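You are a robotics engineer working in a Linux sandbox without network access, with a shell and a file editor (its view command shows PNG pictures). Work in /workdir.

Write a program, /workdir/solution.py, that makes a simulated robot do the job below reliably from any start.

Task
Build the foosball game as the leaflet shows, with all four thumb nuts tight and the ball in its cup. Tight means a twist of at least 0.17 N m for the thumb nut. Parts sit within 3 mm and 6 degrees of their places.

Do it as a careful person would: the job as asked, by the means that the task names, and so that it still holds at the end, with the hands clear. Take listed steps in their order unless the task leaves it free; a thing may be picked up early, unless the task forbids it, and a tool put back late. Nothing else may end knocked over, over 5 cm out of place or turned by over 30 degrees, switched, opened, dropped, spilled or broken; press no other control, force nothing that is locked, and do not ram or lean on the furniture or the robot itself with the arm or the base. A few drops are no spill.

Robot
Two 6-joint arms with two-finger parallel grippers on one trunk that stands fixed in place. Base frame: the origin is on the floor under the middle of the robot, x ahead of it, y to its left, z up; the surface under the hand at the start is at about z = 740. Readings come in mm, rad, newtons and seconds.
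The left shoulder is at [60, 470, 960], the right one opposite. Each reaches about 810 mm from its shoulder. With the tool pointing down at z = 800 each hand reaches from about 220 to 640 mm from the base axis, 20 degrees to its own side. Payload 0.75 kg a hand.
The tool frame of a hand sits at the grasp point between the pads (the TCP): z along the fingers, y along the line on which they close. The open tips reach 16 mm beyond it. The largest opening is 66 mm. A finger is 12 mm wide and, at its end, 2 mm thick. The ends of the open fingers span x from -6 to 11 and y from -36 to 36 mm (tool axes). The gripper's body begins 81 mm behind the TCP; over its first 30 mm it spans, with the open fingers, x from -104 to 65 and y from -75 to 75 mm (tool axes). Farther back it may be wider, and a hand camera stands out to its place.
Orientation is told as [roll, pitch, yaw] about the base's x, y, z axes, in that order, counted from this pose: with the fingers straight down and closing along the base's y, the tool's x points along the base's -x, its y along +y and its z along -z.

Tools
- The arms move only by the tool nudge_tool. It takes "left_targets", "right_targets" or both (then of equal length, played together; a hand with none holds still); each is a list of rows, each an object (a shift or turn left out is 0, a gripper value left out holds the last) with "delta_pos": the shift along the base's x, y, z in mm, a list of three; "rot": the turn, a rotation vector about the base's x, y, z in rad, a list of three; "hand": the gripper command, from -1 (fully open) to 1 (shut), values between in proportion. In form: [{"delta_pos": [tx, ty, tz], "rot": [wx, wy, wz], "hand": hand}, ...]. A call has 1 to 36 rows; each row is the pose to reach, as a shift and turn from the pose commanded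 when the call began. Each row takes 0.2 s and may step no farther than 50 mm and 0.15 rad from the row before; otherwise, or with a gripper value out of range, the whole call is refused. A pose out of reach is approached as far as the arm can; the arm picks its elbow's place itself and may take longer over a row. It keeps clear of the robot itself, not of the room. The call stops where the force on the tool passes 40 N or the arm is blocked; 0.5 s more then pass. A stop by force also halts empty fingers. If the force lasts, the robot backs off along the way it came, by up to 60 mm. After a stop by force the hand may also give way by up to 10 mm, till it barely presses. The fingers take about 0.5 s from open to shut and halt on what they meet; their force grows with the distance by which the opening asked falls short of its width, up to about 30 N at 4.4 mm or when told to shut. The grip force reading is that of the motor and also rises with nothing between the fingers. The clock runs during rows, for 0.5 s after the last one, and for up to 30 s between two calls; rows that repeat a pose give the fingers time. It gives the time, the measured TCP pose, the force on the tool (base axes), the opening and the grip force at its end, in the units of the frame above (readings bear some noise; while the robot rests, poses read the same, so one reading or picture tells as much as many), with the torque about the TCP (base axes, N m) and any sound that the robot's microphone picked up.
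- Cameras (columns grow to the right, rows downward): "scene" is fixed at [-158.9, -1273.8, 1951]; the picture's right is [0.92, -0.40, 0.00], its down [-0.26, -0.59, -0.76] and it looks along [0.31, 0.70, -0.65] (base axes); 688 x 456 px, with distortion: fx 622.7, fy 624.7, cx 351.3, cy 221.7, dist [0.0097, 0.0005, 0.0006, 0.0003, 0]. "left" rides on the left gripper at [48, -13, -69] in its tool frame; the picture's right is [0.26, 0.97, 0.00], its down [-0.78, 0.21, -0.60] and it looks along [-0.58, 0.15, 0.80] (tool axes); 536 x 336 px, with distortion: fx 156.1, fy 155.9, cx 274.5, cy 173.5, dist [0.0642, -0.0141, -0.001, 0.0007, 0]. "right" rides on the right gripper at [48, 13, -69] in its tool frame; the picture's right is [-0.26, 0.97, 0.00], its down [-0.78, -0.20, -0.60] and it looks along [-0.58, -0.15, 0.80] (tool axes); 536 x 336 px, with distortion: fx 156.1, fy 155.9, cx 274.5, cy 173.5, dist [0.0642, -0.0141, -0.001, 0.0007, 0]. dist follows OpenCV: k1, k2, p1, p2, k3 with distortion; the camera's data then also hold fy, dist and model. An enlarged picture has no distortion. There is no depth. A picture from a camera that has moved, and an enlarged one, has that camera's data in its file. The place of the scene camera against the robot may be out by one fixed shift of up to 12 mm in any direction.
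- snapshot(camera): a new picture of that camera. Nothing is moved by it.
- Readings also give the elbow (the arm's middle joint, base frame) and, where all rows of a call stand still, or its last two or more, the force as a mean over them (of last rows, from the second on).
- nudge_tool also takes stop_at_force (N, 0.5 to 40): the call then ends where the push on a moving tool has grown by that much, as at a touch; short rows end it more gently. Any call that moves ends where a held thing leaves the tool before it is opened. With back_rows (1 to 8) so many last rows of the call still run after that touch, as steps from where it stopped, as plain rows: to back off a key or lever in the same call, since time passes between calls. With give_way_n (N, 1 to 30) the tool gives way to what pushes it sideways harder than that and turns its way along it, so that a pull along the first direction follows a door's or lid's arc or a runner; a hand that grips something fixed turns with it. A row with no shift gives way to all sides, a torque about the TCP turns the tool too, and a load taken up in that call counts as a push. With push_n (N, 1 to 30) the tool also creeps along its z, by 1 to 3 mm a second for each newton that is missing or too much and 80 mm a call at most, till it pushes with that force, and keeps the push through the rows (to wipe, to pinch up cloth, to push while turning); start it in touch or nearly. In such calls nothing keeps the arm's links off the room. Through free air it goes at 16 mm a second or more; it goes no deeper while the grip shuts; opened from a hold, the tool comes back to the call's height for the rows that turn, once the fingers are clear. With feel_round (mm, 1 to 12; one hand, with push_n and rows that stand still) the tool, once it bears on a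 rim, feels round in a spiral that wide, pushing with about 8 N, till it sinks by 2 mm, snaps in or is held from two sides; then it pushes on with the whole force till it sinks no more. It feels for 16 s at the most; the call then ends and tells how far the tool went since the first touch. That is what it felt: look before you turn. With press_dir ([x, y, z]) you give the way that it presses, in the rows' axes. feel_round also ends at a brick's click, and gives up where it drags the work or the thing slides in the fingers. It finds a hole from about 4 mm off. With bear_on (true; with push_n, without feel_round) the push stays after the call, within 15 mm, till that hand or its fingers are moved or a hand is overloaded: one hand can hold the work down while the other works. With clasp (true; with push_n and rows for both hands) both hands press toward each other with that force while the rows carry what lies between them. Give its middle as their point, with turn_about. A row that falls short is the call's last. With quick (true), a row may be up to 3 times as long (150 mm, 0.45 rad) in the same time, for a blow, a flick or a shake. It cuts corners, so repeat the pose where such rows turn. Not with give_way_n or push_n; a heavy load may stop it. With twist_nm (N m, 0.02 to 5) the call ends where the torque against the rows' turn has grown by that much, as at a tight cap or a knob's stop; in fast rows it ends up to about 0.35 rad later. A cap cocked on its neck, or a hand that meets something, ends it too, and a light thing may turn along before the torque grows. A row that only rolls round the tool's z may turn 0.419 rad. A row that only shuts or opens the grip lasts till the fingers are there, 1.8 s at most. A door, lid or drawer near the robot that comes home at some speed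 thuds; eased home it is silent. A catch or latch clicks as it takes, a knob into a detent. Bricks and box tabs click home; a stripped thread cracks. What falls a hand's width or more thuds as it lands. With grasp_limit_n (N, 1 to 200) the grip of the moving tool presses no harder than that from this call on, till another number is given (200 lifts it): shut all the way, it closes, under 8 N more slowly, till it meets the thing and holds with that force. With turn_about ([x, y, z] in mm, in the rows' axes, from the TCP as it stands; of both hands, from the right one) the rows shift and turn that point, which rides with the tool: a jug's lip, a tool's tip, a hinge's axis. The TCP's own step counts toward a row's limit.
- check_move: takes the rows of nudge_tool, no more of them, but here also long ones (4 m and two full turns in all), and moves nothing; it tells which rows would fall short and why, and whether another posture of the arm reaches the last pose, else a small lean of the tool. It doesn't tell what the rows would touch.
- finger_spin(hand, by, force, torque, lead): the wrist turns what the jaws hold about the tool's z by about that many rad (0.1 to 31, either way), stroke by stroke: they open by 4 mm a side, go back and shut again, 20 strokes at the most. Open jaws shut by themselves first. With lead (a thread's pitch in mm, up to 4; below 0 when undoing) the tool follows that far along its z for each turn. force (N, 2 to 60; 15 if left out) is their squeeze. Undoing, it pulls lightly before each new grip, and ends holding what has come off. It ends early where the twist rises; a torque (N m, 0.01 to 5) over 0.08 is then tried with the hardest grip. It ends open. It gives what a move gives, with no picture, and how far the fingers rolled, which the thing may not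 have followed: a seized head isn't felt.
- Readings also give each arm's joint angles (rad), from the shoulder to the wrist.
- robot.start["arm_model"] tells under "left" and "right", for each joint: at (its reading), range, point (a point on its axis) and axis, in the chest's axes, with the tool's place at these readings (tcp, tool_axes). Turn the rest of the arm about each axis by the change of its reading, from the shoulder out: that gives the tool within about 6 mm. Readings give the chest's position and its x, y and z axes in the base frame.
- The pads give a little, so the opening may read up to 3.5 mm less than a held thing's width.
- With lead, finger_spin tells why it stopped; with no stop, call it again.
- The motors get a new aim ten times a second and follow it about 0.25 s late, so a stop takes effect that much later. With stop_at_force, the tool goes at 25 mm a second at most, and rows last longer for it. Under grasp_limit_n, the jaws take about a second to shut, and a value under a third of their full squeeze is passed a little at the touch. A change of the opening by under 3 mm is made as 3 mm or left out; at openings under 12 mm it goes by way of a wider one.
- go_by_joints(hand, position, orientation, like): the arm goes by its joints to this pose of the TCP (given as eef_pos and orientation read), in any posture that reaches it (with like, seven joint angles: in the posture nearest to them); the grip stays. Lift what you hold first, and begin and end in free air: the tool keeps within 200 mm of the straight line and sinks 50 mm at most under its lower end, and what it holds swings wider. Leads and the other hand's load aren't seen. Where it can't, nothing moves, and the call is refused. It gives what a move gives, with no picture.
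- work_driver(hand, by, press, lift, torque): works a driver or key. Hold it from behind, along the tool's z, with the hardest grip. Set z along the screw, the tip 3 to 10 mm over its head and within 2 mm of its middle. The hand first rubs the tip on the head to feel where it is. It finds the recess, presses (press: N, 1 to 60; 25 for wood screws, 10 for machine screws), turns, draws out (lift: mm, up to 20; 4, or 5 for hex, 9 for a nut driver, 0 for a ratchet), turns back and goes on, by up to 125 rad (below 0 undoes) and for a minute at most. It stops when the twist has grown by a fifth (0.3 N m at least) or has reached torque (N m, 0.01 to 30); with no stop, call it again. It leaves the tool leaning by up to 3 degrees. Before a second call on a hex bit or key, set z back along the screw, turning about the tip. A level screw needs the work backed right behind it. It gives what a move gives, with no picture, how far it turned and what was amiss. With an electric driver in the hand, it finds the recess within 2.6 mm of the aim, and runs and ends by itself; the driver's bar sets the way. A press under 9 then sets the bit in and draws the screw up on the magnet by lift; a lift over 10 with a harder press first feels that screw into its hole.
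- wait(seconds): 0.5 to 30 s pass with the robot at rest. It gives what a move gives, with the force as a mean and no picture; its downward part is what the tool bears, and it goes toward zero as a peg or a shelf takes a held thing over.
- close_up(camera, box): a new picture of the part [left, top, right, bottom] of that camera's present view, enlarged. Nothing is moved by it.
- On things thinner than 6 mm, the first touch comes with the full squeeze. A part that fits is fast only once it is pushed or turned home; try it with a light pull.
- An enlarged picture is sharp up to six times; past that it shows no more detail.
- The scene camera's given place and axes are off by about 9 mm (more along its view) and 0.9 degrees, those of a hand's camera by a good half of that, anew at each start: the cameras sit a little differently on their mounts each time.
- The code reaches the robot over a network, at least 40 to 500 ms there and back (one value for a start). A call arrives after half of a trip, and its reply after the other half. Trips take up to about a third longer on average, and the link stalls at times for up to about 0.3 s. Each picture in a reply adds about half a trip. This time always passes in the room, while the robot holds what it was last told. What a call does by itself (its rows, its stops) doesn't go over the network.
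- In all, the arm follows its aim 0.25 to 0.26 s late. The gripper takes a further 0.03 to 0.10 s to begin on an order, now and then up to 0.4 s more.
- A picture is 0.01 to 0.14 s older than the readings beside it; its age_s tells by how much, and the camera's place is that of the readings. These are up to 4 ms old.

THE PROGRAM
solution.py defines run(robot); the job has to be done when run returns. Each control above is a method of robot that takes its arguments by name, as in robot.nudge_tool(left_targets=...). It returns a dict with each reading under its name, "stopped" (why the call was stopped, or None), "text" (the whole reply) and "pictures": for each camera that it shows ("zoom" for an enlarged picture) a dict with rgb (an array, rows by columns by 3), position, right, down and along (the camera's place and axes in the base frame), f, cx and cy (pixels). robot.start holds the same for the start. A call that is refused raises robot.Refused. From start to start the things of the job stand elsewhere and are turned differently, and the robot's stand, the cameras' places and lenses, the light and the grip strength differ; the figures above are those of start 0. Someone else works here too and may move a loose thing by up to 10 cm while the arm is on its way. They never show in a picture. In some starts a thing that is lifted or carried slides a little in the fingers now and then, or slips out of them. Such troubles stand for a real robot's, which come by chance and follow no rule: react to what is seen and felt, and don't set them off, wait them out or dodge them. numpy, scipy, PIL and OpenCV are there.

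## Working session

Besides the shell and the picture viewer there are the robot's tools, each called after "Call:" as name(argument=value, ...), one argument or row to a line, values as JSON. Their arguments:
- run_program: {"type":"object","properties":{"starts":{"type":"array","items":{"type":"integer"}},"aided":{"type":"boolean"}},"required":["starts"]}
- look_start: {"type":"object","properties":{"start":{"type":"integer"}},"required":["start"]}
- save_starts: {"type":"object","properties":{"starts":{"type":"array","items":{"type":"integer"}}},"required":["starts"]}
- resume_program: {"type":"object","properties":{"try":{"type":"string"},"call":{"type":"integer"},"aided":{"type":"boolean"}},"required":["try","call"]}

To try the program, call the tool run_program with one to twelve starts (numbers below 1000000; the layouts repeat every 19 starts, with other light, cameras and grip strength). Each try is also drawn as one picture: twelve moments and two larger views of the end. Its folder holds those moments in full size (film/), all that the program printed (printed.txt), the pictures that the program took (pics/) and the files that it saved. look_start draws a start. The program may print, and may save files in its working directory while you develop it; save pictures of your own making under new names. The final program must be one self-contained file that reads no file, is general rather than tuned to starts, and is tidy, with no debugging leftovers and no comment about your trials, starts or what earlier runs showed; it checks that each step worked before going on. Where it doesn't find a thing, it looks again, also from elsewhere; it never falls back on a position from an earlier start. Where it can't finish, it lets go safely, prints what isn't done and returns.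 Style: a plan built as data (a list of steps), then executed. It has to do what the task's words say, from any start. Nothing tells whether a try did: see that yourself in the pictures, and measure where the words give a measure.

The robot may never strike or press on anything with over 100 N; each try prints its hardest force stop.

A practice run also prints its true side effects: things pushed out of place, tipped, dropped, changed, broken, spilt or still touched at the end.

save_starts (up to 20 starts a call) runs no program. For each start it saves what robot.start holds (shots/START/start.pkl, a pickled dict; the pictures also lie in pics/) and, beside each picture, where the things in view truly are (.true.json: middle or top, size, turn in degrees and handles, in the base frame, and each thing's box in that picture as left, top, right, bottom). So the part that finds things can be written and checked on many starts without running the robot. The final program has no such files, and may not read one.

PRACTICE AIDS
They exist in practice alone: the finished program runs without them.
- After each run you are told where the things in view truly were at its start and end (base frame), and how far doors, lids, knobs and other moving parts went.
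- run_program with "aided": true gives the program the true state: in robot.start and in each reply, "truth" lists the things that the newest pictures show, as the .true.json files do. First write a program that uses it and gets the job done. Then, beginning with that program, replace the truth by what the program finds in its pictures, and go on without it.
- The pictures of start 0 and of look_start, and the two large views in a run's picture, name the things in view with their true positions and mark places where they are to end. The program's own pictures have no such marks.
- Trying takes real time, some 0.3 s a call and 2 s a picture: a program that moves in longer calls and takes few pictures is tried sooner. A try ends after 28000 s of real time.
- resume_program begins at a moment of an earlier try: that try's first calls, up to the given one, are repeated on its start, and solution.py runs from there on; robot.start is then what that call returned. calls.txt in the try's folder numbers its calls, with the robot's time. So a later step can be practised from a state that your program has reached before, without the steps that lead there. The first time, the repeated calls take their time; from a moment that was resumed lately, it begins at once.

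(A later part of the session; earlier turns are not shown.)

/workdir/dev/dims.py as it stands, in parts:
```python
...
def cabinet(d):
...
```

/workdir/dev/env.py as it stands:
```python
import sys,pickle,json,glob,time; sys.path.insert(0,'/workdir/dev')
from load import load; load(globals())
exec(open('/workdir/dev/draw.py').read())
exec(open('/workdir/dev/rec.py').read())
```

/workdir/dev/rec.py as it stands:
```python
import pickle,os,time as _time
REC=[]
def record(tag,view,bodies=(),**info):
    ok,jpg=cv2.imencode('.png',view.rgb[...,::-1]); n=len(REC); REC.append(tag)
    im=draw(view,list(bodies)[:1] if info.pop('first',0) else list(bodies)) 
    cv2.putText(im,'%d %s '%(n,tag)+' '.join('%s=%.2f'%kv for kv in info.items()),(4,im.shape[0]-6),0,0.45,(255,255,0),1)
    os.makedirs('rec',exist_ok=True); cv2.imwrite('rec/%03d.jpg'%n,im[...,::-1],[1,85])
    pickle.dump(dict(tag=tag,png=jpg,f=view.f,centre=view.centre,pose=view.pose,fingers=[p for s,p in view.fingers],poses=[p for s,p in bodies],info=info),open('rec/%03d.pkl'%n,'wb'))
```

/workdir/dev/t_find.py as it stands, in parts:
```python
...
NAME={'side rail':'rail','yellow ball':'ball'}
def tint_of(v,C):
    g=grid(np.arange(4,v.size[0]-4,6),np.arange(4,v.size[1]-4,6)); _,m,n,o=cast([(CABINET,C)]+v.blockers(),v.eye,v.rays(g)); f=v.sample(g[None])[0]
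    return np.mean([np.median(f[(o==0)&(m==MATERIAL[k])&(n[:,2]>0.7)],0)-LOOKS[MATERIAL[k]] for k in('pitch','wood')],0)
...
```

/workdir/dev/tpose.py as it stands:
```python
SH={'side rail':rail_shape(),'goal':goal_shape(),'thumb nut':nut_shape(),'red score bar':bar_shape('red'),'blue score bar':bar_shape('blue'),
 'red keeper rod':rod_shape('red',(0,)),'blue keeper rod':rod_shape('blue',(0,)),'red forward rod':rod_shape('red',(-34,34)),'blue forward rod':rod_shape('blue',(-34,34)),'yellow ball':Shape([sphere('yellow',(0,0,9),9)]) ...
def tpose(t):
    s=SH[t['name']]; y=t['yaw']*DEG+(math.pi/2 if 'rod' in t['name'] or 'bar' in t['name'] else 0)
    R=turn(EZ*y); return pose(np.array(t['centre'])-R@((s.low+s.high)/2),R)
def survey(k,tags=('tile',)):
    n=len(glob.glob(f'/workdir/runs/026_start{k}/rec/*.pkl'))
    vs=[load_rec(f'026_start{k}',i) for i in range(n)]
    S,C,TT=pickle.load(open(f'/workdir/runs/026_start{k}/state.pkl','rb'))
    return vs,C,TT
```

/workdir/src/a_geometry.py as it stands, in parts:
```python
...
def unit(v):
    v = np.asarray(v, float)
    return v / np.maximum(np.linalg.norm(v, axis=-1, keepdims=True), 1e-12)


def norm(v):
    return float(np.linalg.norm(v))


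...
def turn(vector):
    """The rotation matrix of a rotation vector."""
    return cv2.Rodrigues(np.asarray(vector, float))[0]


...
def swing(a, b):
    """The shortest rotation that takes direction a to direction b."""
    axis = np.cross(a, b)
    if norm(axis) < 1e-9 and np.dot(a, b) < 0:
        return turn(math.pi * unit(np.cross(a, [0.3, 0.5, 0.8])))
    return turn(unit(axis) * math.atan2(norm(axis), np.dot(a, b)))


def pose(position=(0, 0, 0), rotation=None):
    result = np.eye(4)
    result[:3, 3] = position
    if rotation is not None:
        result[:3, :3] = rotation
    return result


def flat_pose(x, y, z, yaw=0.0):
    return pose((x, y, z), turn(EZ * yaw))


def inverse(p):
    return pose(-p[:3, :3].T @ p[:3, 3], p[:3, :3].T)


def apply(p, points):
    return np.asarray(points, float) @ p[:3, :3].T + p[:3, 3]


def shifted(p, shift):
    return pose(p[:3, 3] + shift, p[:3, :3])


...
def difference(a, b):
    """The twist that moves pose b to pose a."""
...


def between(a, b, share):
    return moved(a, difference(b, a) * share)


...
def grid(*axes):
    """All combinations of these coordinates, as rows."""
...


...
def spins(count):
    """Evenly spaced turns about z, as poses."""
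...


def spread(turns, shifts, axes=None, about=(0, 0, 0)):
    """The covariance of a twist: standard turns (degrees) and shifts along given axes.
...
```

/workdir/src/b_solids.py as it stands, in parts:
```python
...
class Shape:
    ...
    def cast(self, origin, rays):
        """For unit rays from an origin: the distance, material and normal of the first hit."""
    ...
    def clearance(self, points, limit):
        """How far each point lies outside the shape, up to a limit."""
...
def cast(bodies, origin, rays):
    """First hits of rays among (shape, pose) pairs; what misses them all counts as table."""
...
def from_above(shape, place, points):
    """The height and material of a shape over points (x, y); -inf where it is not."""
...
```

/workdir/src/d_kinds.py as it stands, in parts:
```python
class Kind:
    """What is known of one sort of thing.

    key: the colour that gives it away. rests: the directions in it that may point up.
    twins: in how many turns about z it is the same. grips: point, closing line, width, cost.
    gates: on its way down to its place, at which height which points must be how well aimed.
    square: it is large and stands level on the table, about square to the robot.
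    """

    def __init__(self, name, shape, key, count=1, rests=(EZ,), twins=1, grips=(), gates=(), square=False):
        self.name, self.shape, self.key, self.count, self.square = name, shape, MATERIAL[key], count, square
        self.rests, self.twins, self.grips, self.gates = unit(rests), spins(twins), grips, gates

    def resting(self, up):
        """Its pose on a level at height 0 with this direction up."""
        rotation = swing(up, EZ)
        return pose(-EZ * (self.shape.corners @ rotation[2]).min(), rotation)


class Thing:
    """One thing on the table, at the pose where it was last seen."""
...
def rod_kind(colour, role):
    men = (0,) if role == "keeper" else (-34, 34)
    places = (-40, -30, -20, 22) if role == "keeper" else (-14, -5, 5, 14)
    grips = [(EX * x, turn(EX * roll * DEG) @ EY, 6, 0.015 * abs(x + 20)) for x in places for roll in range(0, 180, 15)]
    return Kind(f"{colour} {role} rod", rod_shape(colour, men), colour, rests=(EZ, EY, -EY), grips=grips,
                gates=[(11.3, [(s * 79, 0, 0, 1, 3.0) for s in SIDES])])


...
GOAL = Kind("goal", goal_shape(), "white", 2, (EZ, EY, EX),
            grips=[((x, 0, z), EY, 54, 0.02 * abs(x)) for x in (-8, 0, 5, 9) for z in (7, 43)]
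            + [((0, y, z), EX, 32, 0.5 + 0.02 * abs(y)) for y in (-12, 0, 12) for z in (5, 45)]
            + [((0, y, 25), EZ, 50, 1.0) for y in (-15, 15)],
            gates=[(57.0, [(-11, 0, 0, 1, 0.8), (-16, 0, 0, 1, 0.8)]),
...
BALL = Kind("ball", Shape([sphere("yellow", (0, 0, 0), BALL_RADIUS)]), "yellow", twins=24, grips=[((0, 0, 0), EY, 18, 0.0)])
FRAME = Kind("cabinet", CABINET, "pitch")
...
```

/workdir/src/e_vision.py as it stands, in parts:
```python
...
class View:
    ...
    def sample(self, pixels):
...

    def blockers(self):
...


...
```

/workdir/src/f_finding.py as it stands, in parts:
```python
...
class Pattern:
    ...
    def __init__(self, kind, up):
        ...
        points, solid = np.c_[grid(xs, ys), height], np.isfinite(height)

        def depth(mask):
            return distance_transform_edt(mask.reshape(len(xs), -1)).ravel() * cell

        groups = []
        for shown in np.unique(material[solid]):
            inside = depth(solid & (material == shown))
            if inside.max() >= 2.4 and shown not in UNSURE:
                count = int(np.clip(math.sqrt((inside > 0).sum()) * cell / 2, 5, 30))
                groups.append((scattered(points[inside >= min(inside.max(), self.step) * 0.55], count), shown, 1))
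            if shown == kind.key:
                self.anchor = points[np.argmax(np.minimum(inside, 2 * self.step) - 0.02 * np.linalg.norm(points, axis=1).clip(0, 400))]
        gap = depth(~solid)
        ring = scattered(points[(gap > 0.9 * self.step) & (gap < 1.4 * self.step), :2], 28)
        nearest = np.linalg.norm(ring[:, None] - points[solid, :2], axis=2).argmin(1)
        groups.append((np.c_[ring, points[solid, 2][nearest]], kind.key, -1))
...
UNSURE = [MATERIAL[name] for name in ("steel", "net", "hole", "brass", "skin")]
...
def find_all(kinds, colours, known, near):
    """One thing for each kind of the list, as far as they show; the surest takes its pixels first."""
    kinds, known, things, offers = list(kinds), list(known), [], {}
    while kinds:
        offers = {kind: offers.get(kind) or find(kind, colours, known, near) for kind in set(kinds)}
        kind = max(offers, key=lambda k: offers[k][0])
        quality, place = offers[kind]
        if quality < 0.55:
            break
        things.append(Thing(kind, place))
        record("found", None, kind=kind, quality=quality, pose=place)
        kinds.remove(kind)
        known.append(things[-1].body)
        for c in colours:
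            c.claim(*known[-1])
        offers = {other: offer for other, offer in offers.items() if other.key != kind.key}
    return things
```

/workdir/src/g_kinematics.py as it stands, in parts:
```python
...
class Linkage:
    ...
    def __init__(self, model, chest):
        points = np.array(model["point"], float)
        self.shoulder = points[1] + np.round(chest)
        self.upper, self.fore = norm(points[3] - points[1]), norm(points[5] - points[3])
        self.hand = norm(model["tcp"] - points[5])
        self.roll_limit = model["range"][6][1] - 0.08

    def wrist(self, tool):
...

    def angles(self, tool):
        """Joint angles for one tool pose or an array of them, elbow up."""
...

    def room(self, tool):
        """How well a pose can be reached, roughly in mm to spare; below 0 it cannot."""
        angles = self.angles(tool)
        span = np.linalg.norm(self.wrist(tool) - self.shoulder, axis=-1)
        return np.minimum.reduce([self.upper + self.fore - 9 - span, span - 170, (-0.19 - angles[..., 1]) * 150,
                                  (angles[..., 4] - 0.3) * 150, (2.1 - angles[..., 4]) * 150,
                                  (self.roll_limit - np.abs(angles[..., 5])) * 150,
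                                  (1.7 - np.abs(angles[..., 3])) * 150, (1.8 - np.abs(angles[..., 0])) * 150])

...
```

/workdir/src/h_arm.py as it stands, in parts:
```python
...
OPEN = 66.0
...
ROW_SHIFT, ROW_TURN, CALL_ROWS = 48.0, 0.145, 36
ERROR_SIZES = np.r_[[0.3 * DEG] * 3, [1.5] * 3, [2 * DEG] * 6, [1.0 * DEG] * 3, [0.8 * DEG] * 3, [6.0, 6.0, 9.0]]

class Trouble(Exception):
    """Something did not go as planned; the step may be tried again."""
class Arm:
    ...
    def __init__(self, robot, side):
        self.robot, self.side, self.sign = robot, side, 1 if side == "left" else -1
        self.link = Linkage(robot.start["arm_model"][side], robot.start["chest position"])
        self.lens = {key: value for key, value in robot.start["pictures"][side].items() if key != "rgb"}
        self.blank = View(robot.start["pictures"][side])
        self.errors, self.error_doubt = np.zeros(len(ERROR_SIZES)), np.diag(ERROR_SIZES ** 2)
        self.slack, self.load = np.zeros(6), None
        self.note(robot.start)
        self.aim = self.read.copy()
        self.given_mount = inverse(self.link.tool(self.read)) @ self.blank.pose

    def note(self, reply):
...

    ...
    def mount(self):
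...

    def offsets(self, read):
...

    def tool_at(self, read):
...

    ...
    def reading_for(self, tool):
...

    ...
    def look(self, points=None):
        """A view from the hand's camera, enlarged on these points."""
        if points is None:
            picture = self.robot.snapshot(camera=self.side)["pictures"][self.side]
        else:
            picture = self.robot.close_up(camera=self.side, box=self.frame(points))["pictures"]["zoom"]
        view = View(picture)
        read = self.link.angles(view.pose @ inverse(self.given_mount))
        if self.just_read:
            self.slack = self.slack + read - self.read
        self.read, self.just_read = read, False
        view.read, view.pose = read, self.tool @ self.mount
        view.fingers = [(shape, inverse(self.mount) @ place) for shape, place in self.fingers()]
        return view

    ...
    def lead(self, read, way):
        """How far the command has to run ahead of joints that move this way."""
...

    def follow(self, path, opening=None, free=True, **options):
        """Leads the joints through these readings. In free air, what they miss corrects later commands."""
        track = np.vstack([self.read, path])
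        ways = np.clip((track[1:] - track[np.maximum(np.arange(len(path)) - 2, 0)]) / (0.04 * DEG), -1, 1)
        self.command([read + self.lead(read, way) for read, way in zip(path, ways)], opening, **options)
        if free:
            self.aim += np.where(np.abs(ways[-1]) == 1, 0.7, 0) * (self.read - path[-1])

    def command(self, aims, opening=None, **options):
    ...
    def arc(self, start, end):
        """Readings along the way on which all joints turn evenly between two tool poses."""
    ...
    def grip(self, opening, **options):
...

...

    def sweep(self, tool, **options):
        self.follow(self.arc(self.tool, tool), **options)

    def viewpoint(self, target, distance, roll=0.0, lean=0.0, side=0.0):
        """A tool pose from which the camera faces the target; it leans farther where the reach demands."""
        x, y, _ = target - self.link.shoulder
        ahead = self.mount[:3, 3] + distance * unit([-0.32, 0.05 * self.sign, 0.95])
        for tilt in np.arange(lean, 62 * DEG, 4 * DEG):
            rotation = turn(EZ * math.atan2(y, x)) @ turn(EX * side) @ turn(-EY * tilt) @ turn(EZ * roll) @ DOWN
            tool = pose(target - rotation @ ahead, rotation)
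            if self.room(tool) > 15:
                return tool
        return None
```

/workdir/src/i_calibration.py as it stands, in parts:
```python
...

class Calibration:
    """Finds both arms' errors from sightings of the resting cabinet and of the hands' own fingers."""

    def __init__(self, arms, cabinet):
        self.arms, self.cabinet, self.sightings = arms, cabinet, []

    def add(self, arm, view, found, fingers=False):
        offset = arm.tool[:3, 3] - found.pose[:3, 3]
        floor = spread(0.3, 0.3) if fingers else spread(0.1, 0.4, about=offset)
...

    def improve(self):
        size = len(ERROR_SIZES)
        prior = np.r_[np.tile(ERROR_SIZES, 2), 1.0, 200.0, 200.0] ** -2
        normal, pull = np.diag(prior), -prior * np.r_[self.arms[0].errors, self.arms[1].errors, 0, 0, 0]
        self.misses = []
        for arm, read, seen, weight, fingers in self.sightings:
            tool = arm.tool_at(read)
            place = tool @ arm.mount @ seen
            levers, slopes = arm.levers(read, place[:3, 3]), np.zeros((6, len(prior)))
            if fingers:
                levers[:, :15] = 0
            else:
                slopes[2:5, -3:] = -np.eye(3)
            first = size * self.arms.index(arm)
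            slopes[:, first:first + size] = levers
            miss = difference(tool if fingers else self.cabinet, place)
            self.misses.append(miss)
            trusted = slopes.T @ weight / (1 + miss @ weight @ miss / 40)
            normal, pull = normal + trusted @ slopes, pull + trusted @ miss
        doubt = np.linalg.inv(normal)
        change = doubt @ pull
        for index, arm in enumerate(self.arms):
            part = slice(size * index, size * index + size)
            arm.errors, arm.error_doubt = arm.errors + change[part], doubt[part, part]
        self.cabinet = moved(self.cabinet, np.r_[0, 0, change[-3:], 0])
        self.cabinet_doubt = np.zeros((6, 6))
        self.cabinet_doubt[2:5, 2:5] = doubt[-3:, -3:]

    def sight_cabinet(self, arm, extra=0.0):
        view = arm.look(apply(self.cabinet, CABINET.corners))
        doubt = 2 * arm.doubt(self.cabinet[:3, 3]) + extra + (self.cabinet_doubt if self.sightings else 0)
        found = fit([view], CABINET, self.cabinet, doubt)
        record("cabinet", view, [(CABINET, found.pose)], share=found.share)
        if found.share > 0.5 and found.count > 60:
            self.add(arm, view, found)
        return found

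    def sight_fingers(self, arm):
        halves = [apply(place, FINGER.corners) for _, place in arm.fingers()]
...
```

```bash
cd /workdir; python3 - <<'E'
p='/workdir/src/g_kinematics.py'; s=open(p).read()
a=s.index('    def room(self, tool):'); b=s.index('        return np.minimum.reduce')
s=s[:a]+'''    def room(self, angles):
        """How well these angles can be reached, roughly in mm to spare; below 0 they cannot."""
        span = np.sqrt(self.upper ** 2 + self.fore ** 2 + 2 * self.upper * self.fore * np.cos(angles[..., 2]))
'''+s[b:]
open(p,'w').write(s.rstrip('\n')+'\n')

p='/workdir/src/h_arm.py'; s=open(p).read()
s=s.replace("        self.slack, self.load = np.zeros(6), None\n","        self.slack, self.tint = np.zeros(6), np.zeros(3)\n")
s=s.replace("view.read, view.pose = read, self.tool @ self.mount","view.read, view.pose, view.tint = read, self.tool @ self.mount, self.tint")
s=s.replace("== 1, 0.7, 0)","== 1, 0.4, 0)")
a=s.index('    def room(self, tool):')
s=s[:a]+'''    def sweep(self, tool, **options):
        self.follow(self.arc(self.tool, tool), **options)

    def relax(self):
        """Takes the strain out of the joints, so that the hand won't spring when it lets go."""
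        self.command([self.read + self.lead(self.read, 0)])

    def dip(self, tool, depth=0.0, lift=7.0):
        """Comes down to a pose, and by `depth` beyond it, with every joint from the same side each time."""
        goal = self.reading_for(tool)
        slope = (self.reading_for(shifted(tool, EZ * 5)) - goal) / 5
        side = np.where(slope >= 0, 1.0, -1.0)
        slant = side * np.maximum(np.abs(slope), 0.045 * DEG)
        rise = max(0.0, tool[2, 3] + lift - self.tool[2, 3])
        stages = [(read, side * (np.abs(slope) > 0.01 * DEG)) for read in
                  self.line(self.tool, shifted(self.tool, EZ * rise), 8) * (rise > 0)]
        stages += [(goal + slope * (lift - 7) + slant * 7, side)] * 2
        stages += [(goal + slope * (height - 7) + slant * 7, -side) for height in np.arange(lift - 4, 7, -4)]
        stages += [(goal + slant * height, -side) for height in (4.5, 2.5, 0.9, 0)]
        stages += [(goal - slope * below, -side) for below in np.linspace(0, depth, math.ceil(depth / 1.7) + 1)[1:]]
        self.command([read + self.lead(read, way) for read, way in stages])

    def roll(self, angle, step, sink=0.0, **options):
        """Turns the wrist alone, in rows of `step`, while the hand sinks a little."""
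        origin, count, targets = self.link.tool(self.aim), math.ceil(abs(angle) / step), []
        for share in np.arange(1, count + 1) / count:
            end = shifted(origin @ flat_pose(0, 0, 0, angle * share), -EZ * sink * share)
            change = difference(end, origin)
            targets.append({"delta_pos": change[3:].tolist(), "rot": change[:3].tolist()})
        reply = self.note(self.robot.nudge_tool(**{f"{self.side}_targets": targets}, **options))
        self.aim = self.read.copy() if reply["stopped"] else self.link.angles(end)
        return reply

    # Reach.

    def room(self, tools):
        """How well one pose or an array of them can be reached, roughly in mm to spare."""
        return self.link.room(self.link.angles(inverse(self.base) @ tools) - self.offsets(WORKING_POSTURE))

    def within_reach(self, tool, pull=0.0):
        """The pose, drawn toward the shoulder by `pull` and as much more as its reach needs."""
        inward = unit((self.link.shoulder - self.link.wrist(tool)) * [1, 1, 0])
        while norm(self.link.wrist(shifted(tool, inward * pull)) - self.link.shoulder) > self.link.longest and pull < 400:
            pull += 2
        return shifted(tool, inward * pull)
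'''
s=s.replace("ERROR_SIZES =","WORKING_POSTURE = np.array([0.0, -0.5, 1.0, 0.0, 1.1, 0.0])\nERROR_SIZES =",1)
open(p,'w').write(s)
p='/workdir/src/g_kinematics.py'; s=open(p).read()
s=s.replace('''        self.roll_limit = model["range"][6][1] - 0.08
''','''        self.roll_limit, self.longest = model["range"][6][1] - 0.08, self.upper + self.fore - 9
''').replace("[self.upper + self.fore - 9 - span,","[self.longest - span,")
open(p,'w').write(s)

p='/workdir/src/i_calibration.py'; s=open(p).read()
s=s.replace('''        if found.share > 0.5 and found.count > 60:
            self.add(arm, view, found)
''','''        if found.share > 0.5 and found.count > 60:
            self.add(arm, view, found)
            self.tints[arm].append(tint_of(view, found.pose))
            arm.tint = np.median(self.tints[arm], axis=0)
''').replace("        self.arms, self.cabinet, self.sightings = arms, cabinet, []\n","        self.arms, self.cabinet, self.sightings = arms, cabinet, []\n        self.tints = {arm: [] for arm in arms}\n")
s=s.replace("        self.misses = []\n","").replace("            self.misses.append(miss)\n","")
s=s.replace('''class Calibration:''','''def tint_of(view, cabinet):
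    """How much the cabinet's colours in a view differ from the usual ones."""
    pixels = grid(np.arange(4, view.size[0] - 4, 6), np.arange(4, view.size[1] - 4, 6))
    _, shown, normal, owner = cast([(CABINET, cabinet)] + view.blockers(), view.eye, view.rays(pixels))
    gaps = view.sample(pixels[None])[0] - LOOKS[shown]
    tops = [(owner == 0) & (normal[:, 2] > 0.7) & (shown == MATERIAL[name]) for name in ("pitch", "wood")]
    return np.mean([np.median(gaps[top], axis=0) if top.any() else np.zeros(3) for top in tops], axis=0)


class Calibration:''')
s=s.rstrip('\n')+'''

    def stance(self, arm, roll, lean, side, distance):
        """A pose from which the camera faces the cabinet; it leans farther where the reach demands."""
        target = apply(self.cabinet, EZ * 50)
        target = target + 50 * unit((arm.link.shoulder - target) * [1, 1, 0])
        x, y, _ = target - arm.link.shoulder
        ahead = arm.mount[:3, 3] + distance * unit([-0.32, 0.05 * arm.sign, 0.95])
        for tilt in range(lean, 62, 4):
            rotation = turn(EZ * math.atan2(y, x)) @ turn(EX * side * DEG) @ turn(-EY * tilt * DEG) @ turn(EZ * roll * DEG) @ DOWN
            tool = pose(target - rotation @ ahead, rotation)
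            if arm.room(tool) > 15:
                return tool
        return None

    def measure(self, arm):
        """Looks at the cabinet from several stances, then at the fingers; tells whether that was enough."""
        before = len(self.sightings)
        for tool in filter(lambda t: t is not None, (self.stance(arm, *stance) for stance in STANCES)):
            arm.sweep(tool)
            self.sight_cabinet(arm, 0.0 if self.sightings else spread((0, 0, 3), (15, 15, 0)))
        for opening in (OPEN, 25.0):
            arm.grip(opening)
            self.sight_fingers(arm)
        arm.grip(OPEN)
        fingers = [sighting[-1] for sighting in self.sightings[before:]]
        return any(fingers) and fingers.count(False) >= 4
'''
s=s.replace("def tint_of(","STANCES = ((0, 0, 0, 300), (-75, 15, -25, 300), (-150, 0, 20, 250), (0, 30, 0, 330), (75, 15, 25, 300), (150, 0, -20, 250))\n\n\ndef tint_of(",1)
open(p,'w').write(s)

p='/workdir/src/d_kinds.py'; s=open(p).read()
s=s.replace("grips=(), gates=(), square=False):","grips=(), gates=(), rolls=(0,),\n                 square=False):")
s=s.replace("        self.rests, self.twins, self.grips, self.gates = unit(rests), spins(twins), grips, gates\n","        self.rests, self.twins, self.grips, self.gates = unit(rests), spins(twins), grips, gates\n        self.rolls = np.array([pose(rotation=turn(EX * roll * DEG)) for roll in rolls])\n")
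s=s.replace("    square: it is","    rolls: by how much it may be turned about x when it is put in its place.\n    square: it is")
s=s.replace("gates=[(11.3, [(s * 79, 0, 0, 1, 3.0) for s in SIDES])])","gates=[(11.3, [(s * 79, 0, 0, 1, 3.0) for s in SIDES])], rolls=range(-30, 31, 15))")
s=s.replace('''0.02 * abs(x)) for x in (-8, 0, 5, 9) for z in (7, 43)]
            + [((0, y, z), EX, 32, 0.5 + 0.02 * abs(y)) for y in (-12, 0, 12) for z in (5, 45)]
            + [((0, y, 25), EZ, 50, 1.0) for y in (-15, 15)],''','''0.02 * abs(x)) for x in (-8, 0, 5, 9) for z in (43,)]
            + [((0, y, 46), EX, 32, 0.5 + 0.02 * abs(y)) for y in (-12, 0, 12)],''').replace("[((x, 0, z), EY, 54, 0.02 * abs(x)) for x in (-8, 0, 5, 9) for z in (43,)]","[((x, 0, 44), EY, 54, 0.02 * abs(x)) for x in (-8, 0, 5, 9)]")
open(p,'w').write(s)
p='/workdir/src/f_finding.py'; s=open(p).read()
s=s.replace("if inside.max() >= 2.4 and shown not in UNSURE:","if inside.max() >= 2.4 and (shown not in UNSURE or shown == np.bincount(material[solid]).argmax() == MATERIAL[\"net\"]):")
s=s.replace("if quality < 0.55:","if quality < 0.5:")
open(p,'w').write(s)
E
cat > src/j_table.py <<'E'


# ---------------------------------------------------------------- what stands where

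CELL, MAP_ORIGIN, MAP_SIZE = 2.0, np.array([60.0, -800.0]), np.array([480, 800])
MARGINS = (0, 2, 4, 8, 16)
STAND_FRONT, STAND_TOP = 175.0, 825.0


@functools.lru_cache(maxsize=80)
def stamp(shape, packed_pose):
    """The cells of the map under a body, and its heights there."""
    place = np.frombuffer(packed_pose).reshape(4, 4)
    corners = (apply(place, shape.corners)[:, :2] - MAP_ORIGIN) / CELL
    low = np.clip(corners.min(0).astype(int), 0, MAP_SIZE - 1)
    high = np.clip(corners.max(0).astype(int) + 2, low + 1, MAP_SIZE)
    heights = from_above(shape, place, grid(*map(np.arange, low, high)) * CELL + MAP_ORIGIN)[0]
    return tuple(map(slice, low, high)), heights.reshape(high - low).astype(np.float32)


class Relief:
    """The height of the highest thing over each spot; in further layers, within the MARGINS of it."""

    def __init__(self, bodies, edge=0.0):
        heights = np.full(MAP_SIZE, TABLE, np.float32)
        xs = MAP_ORIGIN[0] + CELL * np.arange(MAP_SIZE[0])
        heights[xs < edge], heights[xs < STAND_FRONT] = 0, STAND_TOP
        for shape, place in bodies:
            cells, tops = stamp(shape, place.tobytes())
            heights[cells] = np.maximum(heights[cells], tops)
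        discs = (cv2.getStructuringElement(cv2.MORPH_ELLIPSE, (2 * int(margin / CELL) + 1,) * 2) for margin in MARGINS)
        self.layers = [cv2.dilate(heights, disc) for disc in discs]

    def under(self, points, margin=0):
        x, y = np.moveaxis(np.clip((points[..., :2] - MAP_ORIGIN) / CELL + 0.5, 0, MAP_SIZE - 1).astype(int), -1, 0)
        return self.layers[MARGINS.index(margin)][x, y]

    def gap(self, points, margin=0):
        """How high the lowest of each set of points is over what lies under it."""
        return (points[..., 2] - self.under(points, margin)).min(-1)


class Table:
    """All that is known to be on the table."""

    def __init__(self, cabinet):
        self.cabinet, self.edge = Thing(FRAME, cabinet), STAND_FRONT
        self.fixtures, self.loose, self.seated = [], [], {}

    @property
    def assembly(self):
        return [self.cabinet, *self.seated.values()]

    def bodies(self, *without):
        return [thing.body for thing in self.assembly + self.fixtures + self.loose if thing not in without]

    def relief(self, *without):
        return Relief(self.bodies(*without), self.edge)

    def inside(self):
        """The loose things that lie in or on the cabinet."""
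        local = inverse(self.cabinet.pose)
        return [t for t in self.loose if (np.abs(apply(local, t.middle) - (0, 0, 100)) < (147, 85, 75)).all()]

    def move_cabinet(self, place):
        change = place @ inverse(self.cabinet.pose)
        for thing in self.assembly + self.inside():
            thing.pose = change @ thing.pose


# ---------------------------------------------------------------- the gripper's bulk

def finger_points():
    """Points on both shut fingers, tips first."""
    points = []
    for z in (16, 12, 7, 0, -8, -18, -30, -44, -60, -76):
        share = min((16 - z) / 60, 1)
        xs = np.linspace(-2.5 - 20 * share, 8 + 14 * share, 3 + int(3 * share))
        points += [(x, s * (0.1 + y), z) for x in xs for y in (4.7 * share, 1.7 + 23.3 * share) for s in SIDES]
    return np.array(points)


FINGER_POINTS, TIP_POINTS = finger_points(), 12
BODY_POINTS = np.vstack([
    grid(np.linspace(-25, 25, 4), np.linspace(-75, 75, 10), [-75]), grid((38, 52, 66), (-36, -12, 12, 36), (-65, -92)),
    grid(np.linspace(-110, -50, 5), (-25, 0, 25), [-89]), grid([-110], (-25, 0, 25), (-112, -135)),
    grid((-40, 0, 40), (-40, 0, 40), (-135, -180, -230))])
PAD = np.array([2.7, 0.0, 16.0])


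def carried(tools, points):
    """Points in the tool's frame (one set, or a set for each), at each of these tool poses."""
    return points @ np.swapaxes(tools[..., :3, :3], -1, -2) + tools[..., None, :3, 3]


def opened(openings):
    return FINGER_POINTS + np.sign(FINGER_POINTS * EY) * np.asarray(openings, float)[..., None, None] / 2


def snags(relief, tools, openings):
    """What it costs that the gripper comes near other things at these poses; inf where it would strike them."""
    fingers = carried(tools, opened(openings))
    cost = sum(price * (relief.gap(fingers, margin) < 0.3) for margin, price in ((0, 8), (2, 1.8), (4, 0.6), (8, 0.25)))
    strikes = (relief.gap(fingers[:, :TIP_POINTS]) < 0.3) | (relief.gap(fingers) < -14)
    return np.where(strikes | (relief.gap(carried(tools, BODY_POINTS), 8) < 2), np.inf, cost)


def route(arm, goal, relief, load=np.zeros((0, 3))):
    """Readings along a way to a tool pose: straight up, across no higher than needed, and straight down."""
    start, bulk = arm.tool, np.vstack([opened(OPEN)[::3], opened(0)[:TIP_POINTS], BODY_POINTS, load])

    def column(tool, level, pull):
        heights = np.linspace(0, max(0.0, level - tool[2, 3]), int(max(0.0, level - tool[2, 3]) / 25) + 2)
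        return [arm.within_reach(shifted(tool, EZ * h), pull * (h == heights[-1])) for h in heights[1:]]

    for pull, rise in itertools.product((0, 90), range(0, 260, 25)):
        level = min(start[2, 3], goal[2, 3]) + rise
        up, down = column(start, level, pull), column(goal, level, pull)
        across = arm.arc(up[-1], down[-1])
        tools = [up[-1]] + [arm.tool_at(read) for read in across]
        tools = np.array(tools + [between(a, b, 0.5) for a, b in zip(tools, tools[1:])])
        if relief.gap(carried(tools, bulk), 16).min() > 16:
            return [arm.reading_for(tool) for tool in up] + across + [arm.reading_for(tool) for tool in down[-2::-1] + [goal]]
    raise Trouble(f"there is no free way for the {arm.side} arm")


def viewpoint(arm, points, distance, directions, relief, bodies=()):
    """The best tool pose from which the camera sees these points along one of the directions, or None.

    Earlier directions are preferred. The fingers hide the lower part of the picture.
    """
    target, best = points.mean(0), (np.inf, None)
    for rank, direction in enumerate(unit(directions)):
        eye = target - distance * direction
        rays = unit(points - eye)
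        hidden = (cast(bodies, eye, rays)[0] < np.linalg.norm(points - eye, axis=1) - 25).mean()
        cameras = pose(eye, swing(EZ, direction)) @ spins(24) @ pose(rotation=turn(-EX * 30 * DEG))
        tools = cameras @ inverse(arm.mount)
        x, y, z = np.moveaxis(rays @ cameras[:, :3, :3], -1, 0)
        missed = ((np.abs(x) > 1.6 * z) | (y < -1.07 * z) | (y > -0.2 * z)).mean(1)
        swung = np.abs(arm.link.angles(tools)[:, 5] - arm.read[5])
        costs = 0.1 * rank + 3 * missed + 3 * hidden + 0.02 * swung
        bulk = carried(tools, np.vstack([opened(OPEN), BODY_POINTS]))
        costs[(arm.room(tools) < 4) | (relief.gap(bulk, 16) < 20)] = np.inf
        if costs.min() < best[0]:
            best = costs.min(), tools[costs.argmin()]
    return best[1]
E
cat > src/k_legs.py <<'E'


# ---------------------------------------------------------------- choosing grasps

STEEPEST, STEEPEST_RIGHTING = 37 * DEG, 46 * DEG
RELAY_COST = 3.0


class Grasps:
    """Tool poses in a thing's frame, with the width between the fingers and a cost for each."""

    def __init__(self, tools, widths, costs):
        self.tools, self.widths, self.costs = np.array(tools), np.array(widths, float), np.array(costs, float)


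@functools.lru_cache(maxsize=None)
def grasps_of(kind):
    rows = []
    for (point, line, width, cost), side, angle in itertools.product(kind.grips, SIDES, range(0, 360, 9)):
        upright = -unit(EZ - line * line[2]) if abs(line[2]) < 0.999 else EY
        fingers = turn(line * angle * DEG) @ upright
        rotation = np.column_stack([np.cross(side * line, fingers), side * line, fingers])
        if (kind.rests @ fingers).min() > -math.cos(STEEPEST_RIGHTING) and kind is not BALL:
            continue
        for beyond, extra in ((8.0, 0.0), (4.5, 0.3)):
            tool = pose(point - rotation @ (PAD - EZ * beyond), rotation)
            points = apply(tool, np.vstack([opened(width + 3), BODY_POINTS]))
            if kind.shape.clearance(points, 2).min() > 0.5:
                rows.append((tool, width, cost + extra))
    return Grasps(*zip(*rows))


class Ends:
    """For each grasp, the best of some poses of a thing: its cost, the pose, and the opening to use there."""

    def __init__(self, arm, grasps, poses, costs, relief, wanted=True, steepest=STEEPEST):
        upright = -np.einsum("pk,gk->pg", poses[:, 2, :3], grasps.tools[:, :3, 2])
        place, grasp = np.nonzero((upright > math.cos(steepest)) & wanted)
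        tools = poses[place] @ grasps.tools[grasp]
        cost = np.broadcast_to(costs, len(poses))[place] + 0.8 * (np.arccos(upright[place, grasp].clip(0, 1)) / (25 * DEG)) ** 2
        if arm:
            room = np.minimum(arm.room(tools), arm.room(pose(EZ * 30) @ tools) + 3)
            cost = np.where(room > 0, cost + np.maximum(0, 1 - room / 14), np.inf)
        keep = np.isfinite(cost)
        place, grasp, tools, cost = place[keep], grasp[keep], tools[keep], cost[keep]
        openings = np.minimum(grasps.widths[grasp] + [[11.0], [5.0]], OPEN)
        near = np.array([snags(relief, tools, openings[0]), snags(relief, tools, openings[1]) + 0.7])
        cost, opening = cost + near.min(0), np.choose(near.argmin(0), openings)
        self.all = grasp, tools, cost
        order = np.argsort(-cost)
        self.cost, self.opening = np.full(len(grasps.tools), np.inf), np.zeros(len(grasps.tools))
        self.pose = np.zeros_like(grasps.tools)
        self.cost[grasp[order]], self.opening[grasp[order]], self.pose[grasp[order]] = cost[order], opening[order], poses[place[order]]

    @property
    def possible(self):
        return np.isfinite(self.cost)


class Leg:
    """One arm takes a thing with one grasp and puts it down: in its seat if `last`, else on the way."""

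    def __init__(self, arm, thing, pick, drop, last, extra=0.0):
        grasps = grasps_of(thing.kind)
        costs = grasps.costs + pick.cost + drop.cost
        k = costs.argmin()
        self.arm, self.thing, self.last, self.cost = arm, thing, last, costs[k] + extra
        self.grasp, self.width = grasps.tools[k], grasps.widths[k]
        self.start, self.end, self.openings = pick.pose[k], drop.pose[k], (pick.opening[k], drop.opening[k])


def seatings(kind, place):
    """The poses in which a thing may go into its seat, and their costs."""
    poses = (place @ kind.twins[:, None] @ kind.rolls).reshape(-1, 4, 4)
    return poses, 6 * (1 - poses[:, 2, 2])


@functools.lru_cache(maxsize=None)
def footprint(kind, rest):
    """Points under a resting thing: where it needs support, and where it needs room."""
    corners = apply(kind.resting(kind.rests[rest]), kind.shape.corners)[:, :2]
    low, high = corners.min(0), corners.max(0)
    middle, half = (low + high) / 2, (high - low) / 2
    return [np.pad(grid(*(np.linspace(m - h, m + h, int(h / 3) + 2) for m, h in zip(middle, size))), ((0, 0), (0, 1)))
            for size in (0.75 * half, half + 4)]


def spots(kind, rest, relief, preference, count):
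    """Level places with room for a thing, the most preferred first, as poses of the support and costs."""
    places = grid(np.arange(200, 720, 7.0), np.arange(-560, 561, 7.0))
    chance = np.random.default_rng(0)
    places = places[np.argsort(preference(places) + chance.uniform(0, 45, len(places)))[:6000]]
    frames = spins(24)[chance.integers(24, size=len(places))]
    frames[:, :2, 3] = places
    support, room = (carried(frames, points) for points in footprint(kind, rest))
    level, around = relief.under(support), relief.under(room, 2)
    frames[:, 2, 3] = level.max(1)
    good = (np.ptp(level, axis=1) < 1.5) & (around.max(1) < level.max(1) + 1.5) & (around.min(1) > TABLE - 5)
    good &= np.isin(np.rint((level.max(1) - TABLE) / 10), (0, 1, 3, 9))
    narrow = np.ptp(around, axis=1) > 3
    return list(zip(frames[good], 2.5 * narrow[good]))[:count]


def leanings(kind, rest, righting):
    """Poses in which a thing may be let go so that it comes to this rest, and their costs."""
    tilts = [np.zeros(3)] + [s * axis * angle * DEG for s in SIDES for axis in (EX, EY) for angle in (12, 24)] * righting
    poses = np.array([kind.resting(turn(tilt) @ kind.rests[rest]) for tilt in tilts])
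    return (kind.twins[:, None] @ poses).reshape(-1, 4, 4), np.tile([norm(tilt) / (8 * DEG) for tilt in tilts], len(kind.twins))


def plan_leg(arms, thing, seat, relief, avoid=()):
    """The cheapest next leg that brings a thing to its seat (a pose), or nearer to it; or None.

    Grasps like those in `avoid` have failed before.
    """
    kind, grasps = thing.kind, grasps_of(thing.kind)
    righting = thing.pose[2, 2] < 0.8
    steepest = STEEPEST_RIGHTING if righting else STEEPEST
    picks = {arm: Ends(arm, grasps, thing.pose @ kind.twins, 0.0, relief, steepest=steepest) for arm in arms}
    for pick, failed in itertools.product(picks.values(), avoid):
        pick.cost += 2.0 * (np.abs(pick.pose @ grasps.tools - failed)[:, :3] < (0.3, 0.3, 0.3, 8)).all((1, 2))
    drops = {arm: Ends(arm, grasps, *seatings(kind, seat), relief) for arm in arms}
    legs = [Leg(arm, thing, picks[arm], drops[arm], True) for arm in arms]
    pairs = itertools.product((a for a in arms if picks[a].possible.any()), (a for a in arms if drops[a].possible.any()))
    for (first, second), rest in itertools.product(pairs, range(len(kind.rests))):
        if min(leg.cost for leg in legs) < RELAY_COST + 1.5:
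            break
        if rest and kind.rests[rest][2] < thing.pose[2, 2] + 0.5:
            continue

        def preference(places):
            stretch = sum(np.maximum(np.linalg.norm(places - arm.link.shoulder[:2], axis=1) - 530, 0) for arm in (first, second))
            return stretch + 0.1 * np.linalg.norm(places - thing.middle[:2], axis=1)

        poses, costs = leanings(kind, rest, righting)
        for spot, narrow in spots(kind, rest, relief, preference, 25 if righting else 70):
            drop = Ends(first, grasps, spot @ poses, costs, relief, picks[first].possible, steepest)
            if drop.possible.any():
                again = Ends(second, grasps, spot @ kind.resting(kind.rests[rest]) @ kind.twins, 0.0, relief, drops[second].possible)
                onward = min(Leg(second, thing, again, drops[second], True).cost, 10 + 3 * rest if righting else np.inf)
                legs.append(Leg(first, thing, picks[first], drop, False, RELAY_COST + narrow + onward))
    best = min(legs, key=lambda leg: leg.cost)
    return best if np.isfinite(best.cost) else None
E
```

```text
(no output)
```

```bash
cd /workdir; wc -l src/*; python3 -c "
exec(open('/workdir/dev/env.py').read())
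for k in PARTS:
    t=time.time(); g=grasps_of(k); print(k.name,len(g.tools),'%.1f'%(time.time()-t))
"
```

```text
  125 src/a_geometry.py
  163 src/b_solids.py
  112 src/c_parts.py
   71 src/d_kinds.py
  224 src/e_vision.py
  207 src/f_finding.py
   67 src/g_kinematics.py
  222 src/h_arm.py
  106 src/i_calibration.py
  147 src/j_table.py
  143 src/k_legs.py
 1587 total
rail 292 0.0
red score bar 256 0.0
blue score bar 256 0.0
red keeper rod 2027 0.3
red forward rod 1930 0.4
blue keeper rod 2027 0.4
blue forward rod 1930 0.4
goal 588 0.1
thumb nut 124 0.0
ball 160 0.0
```

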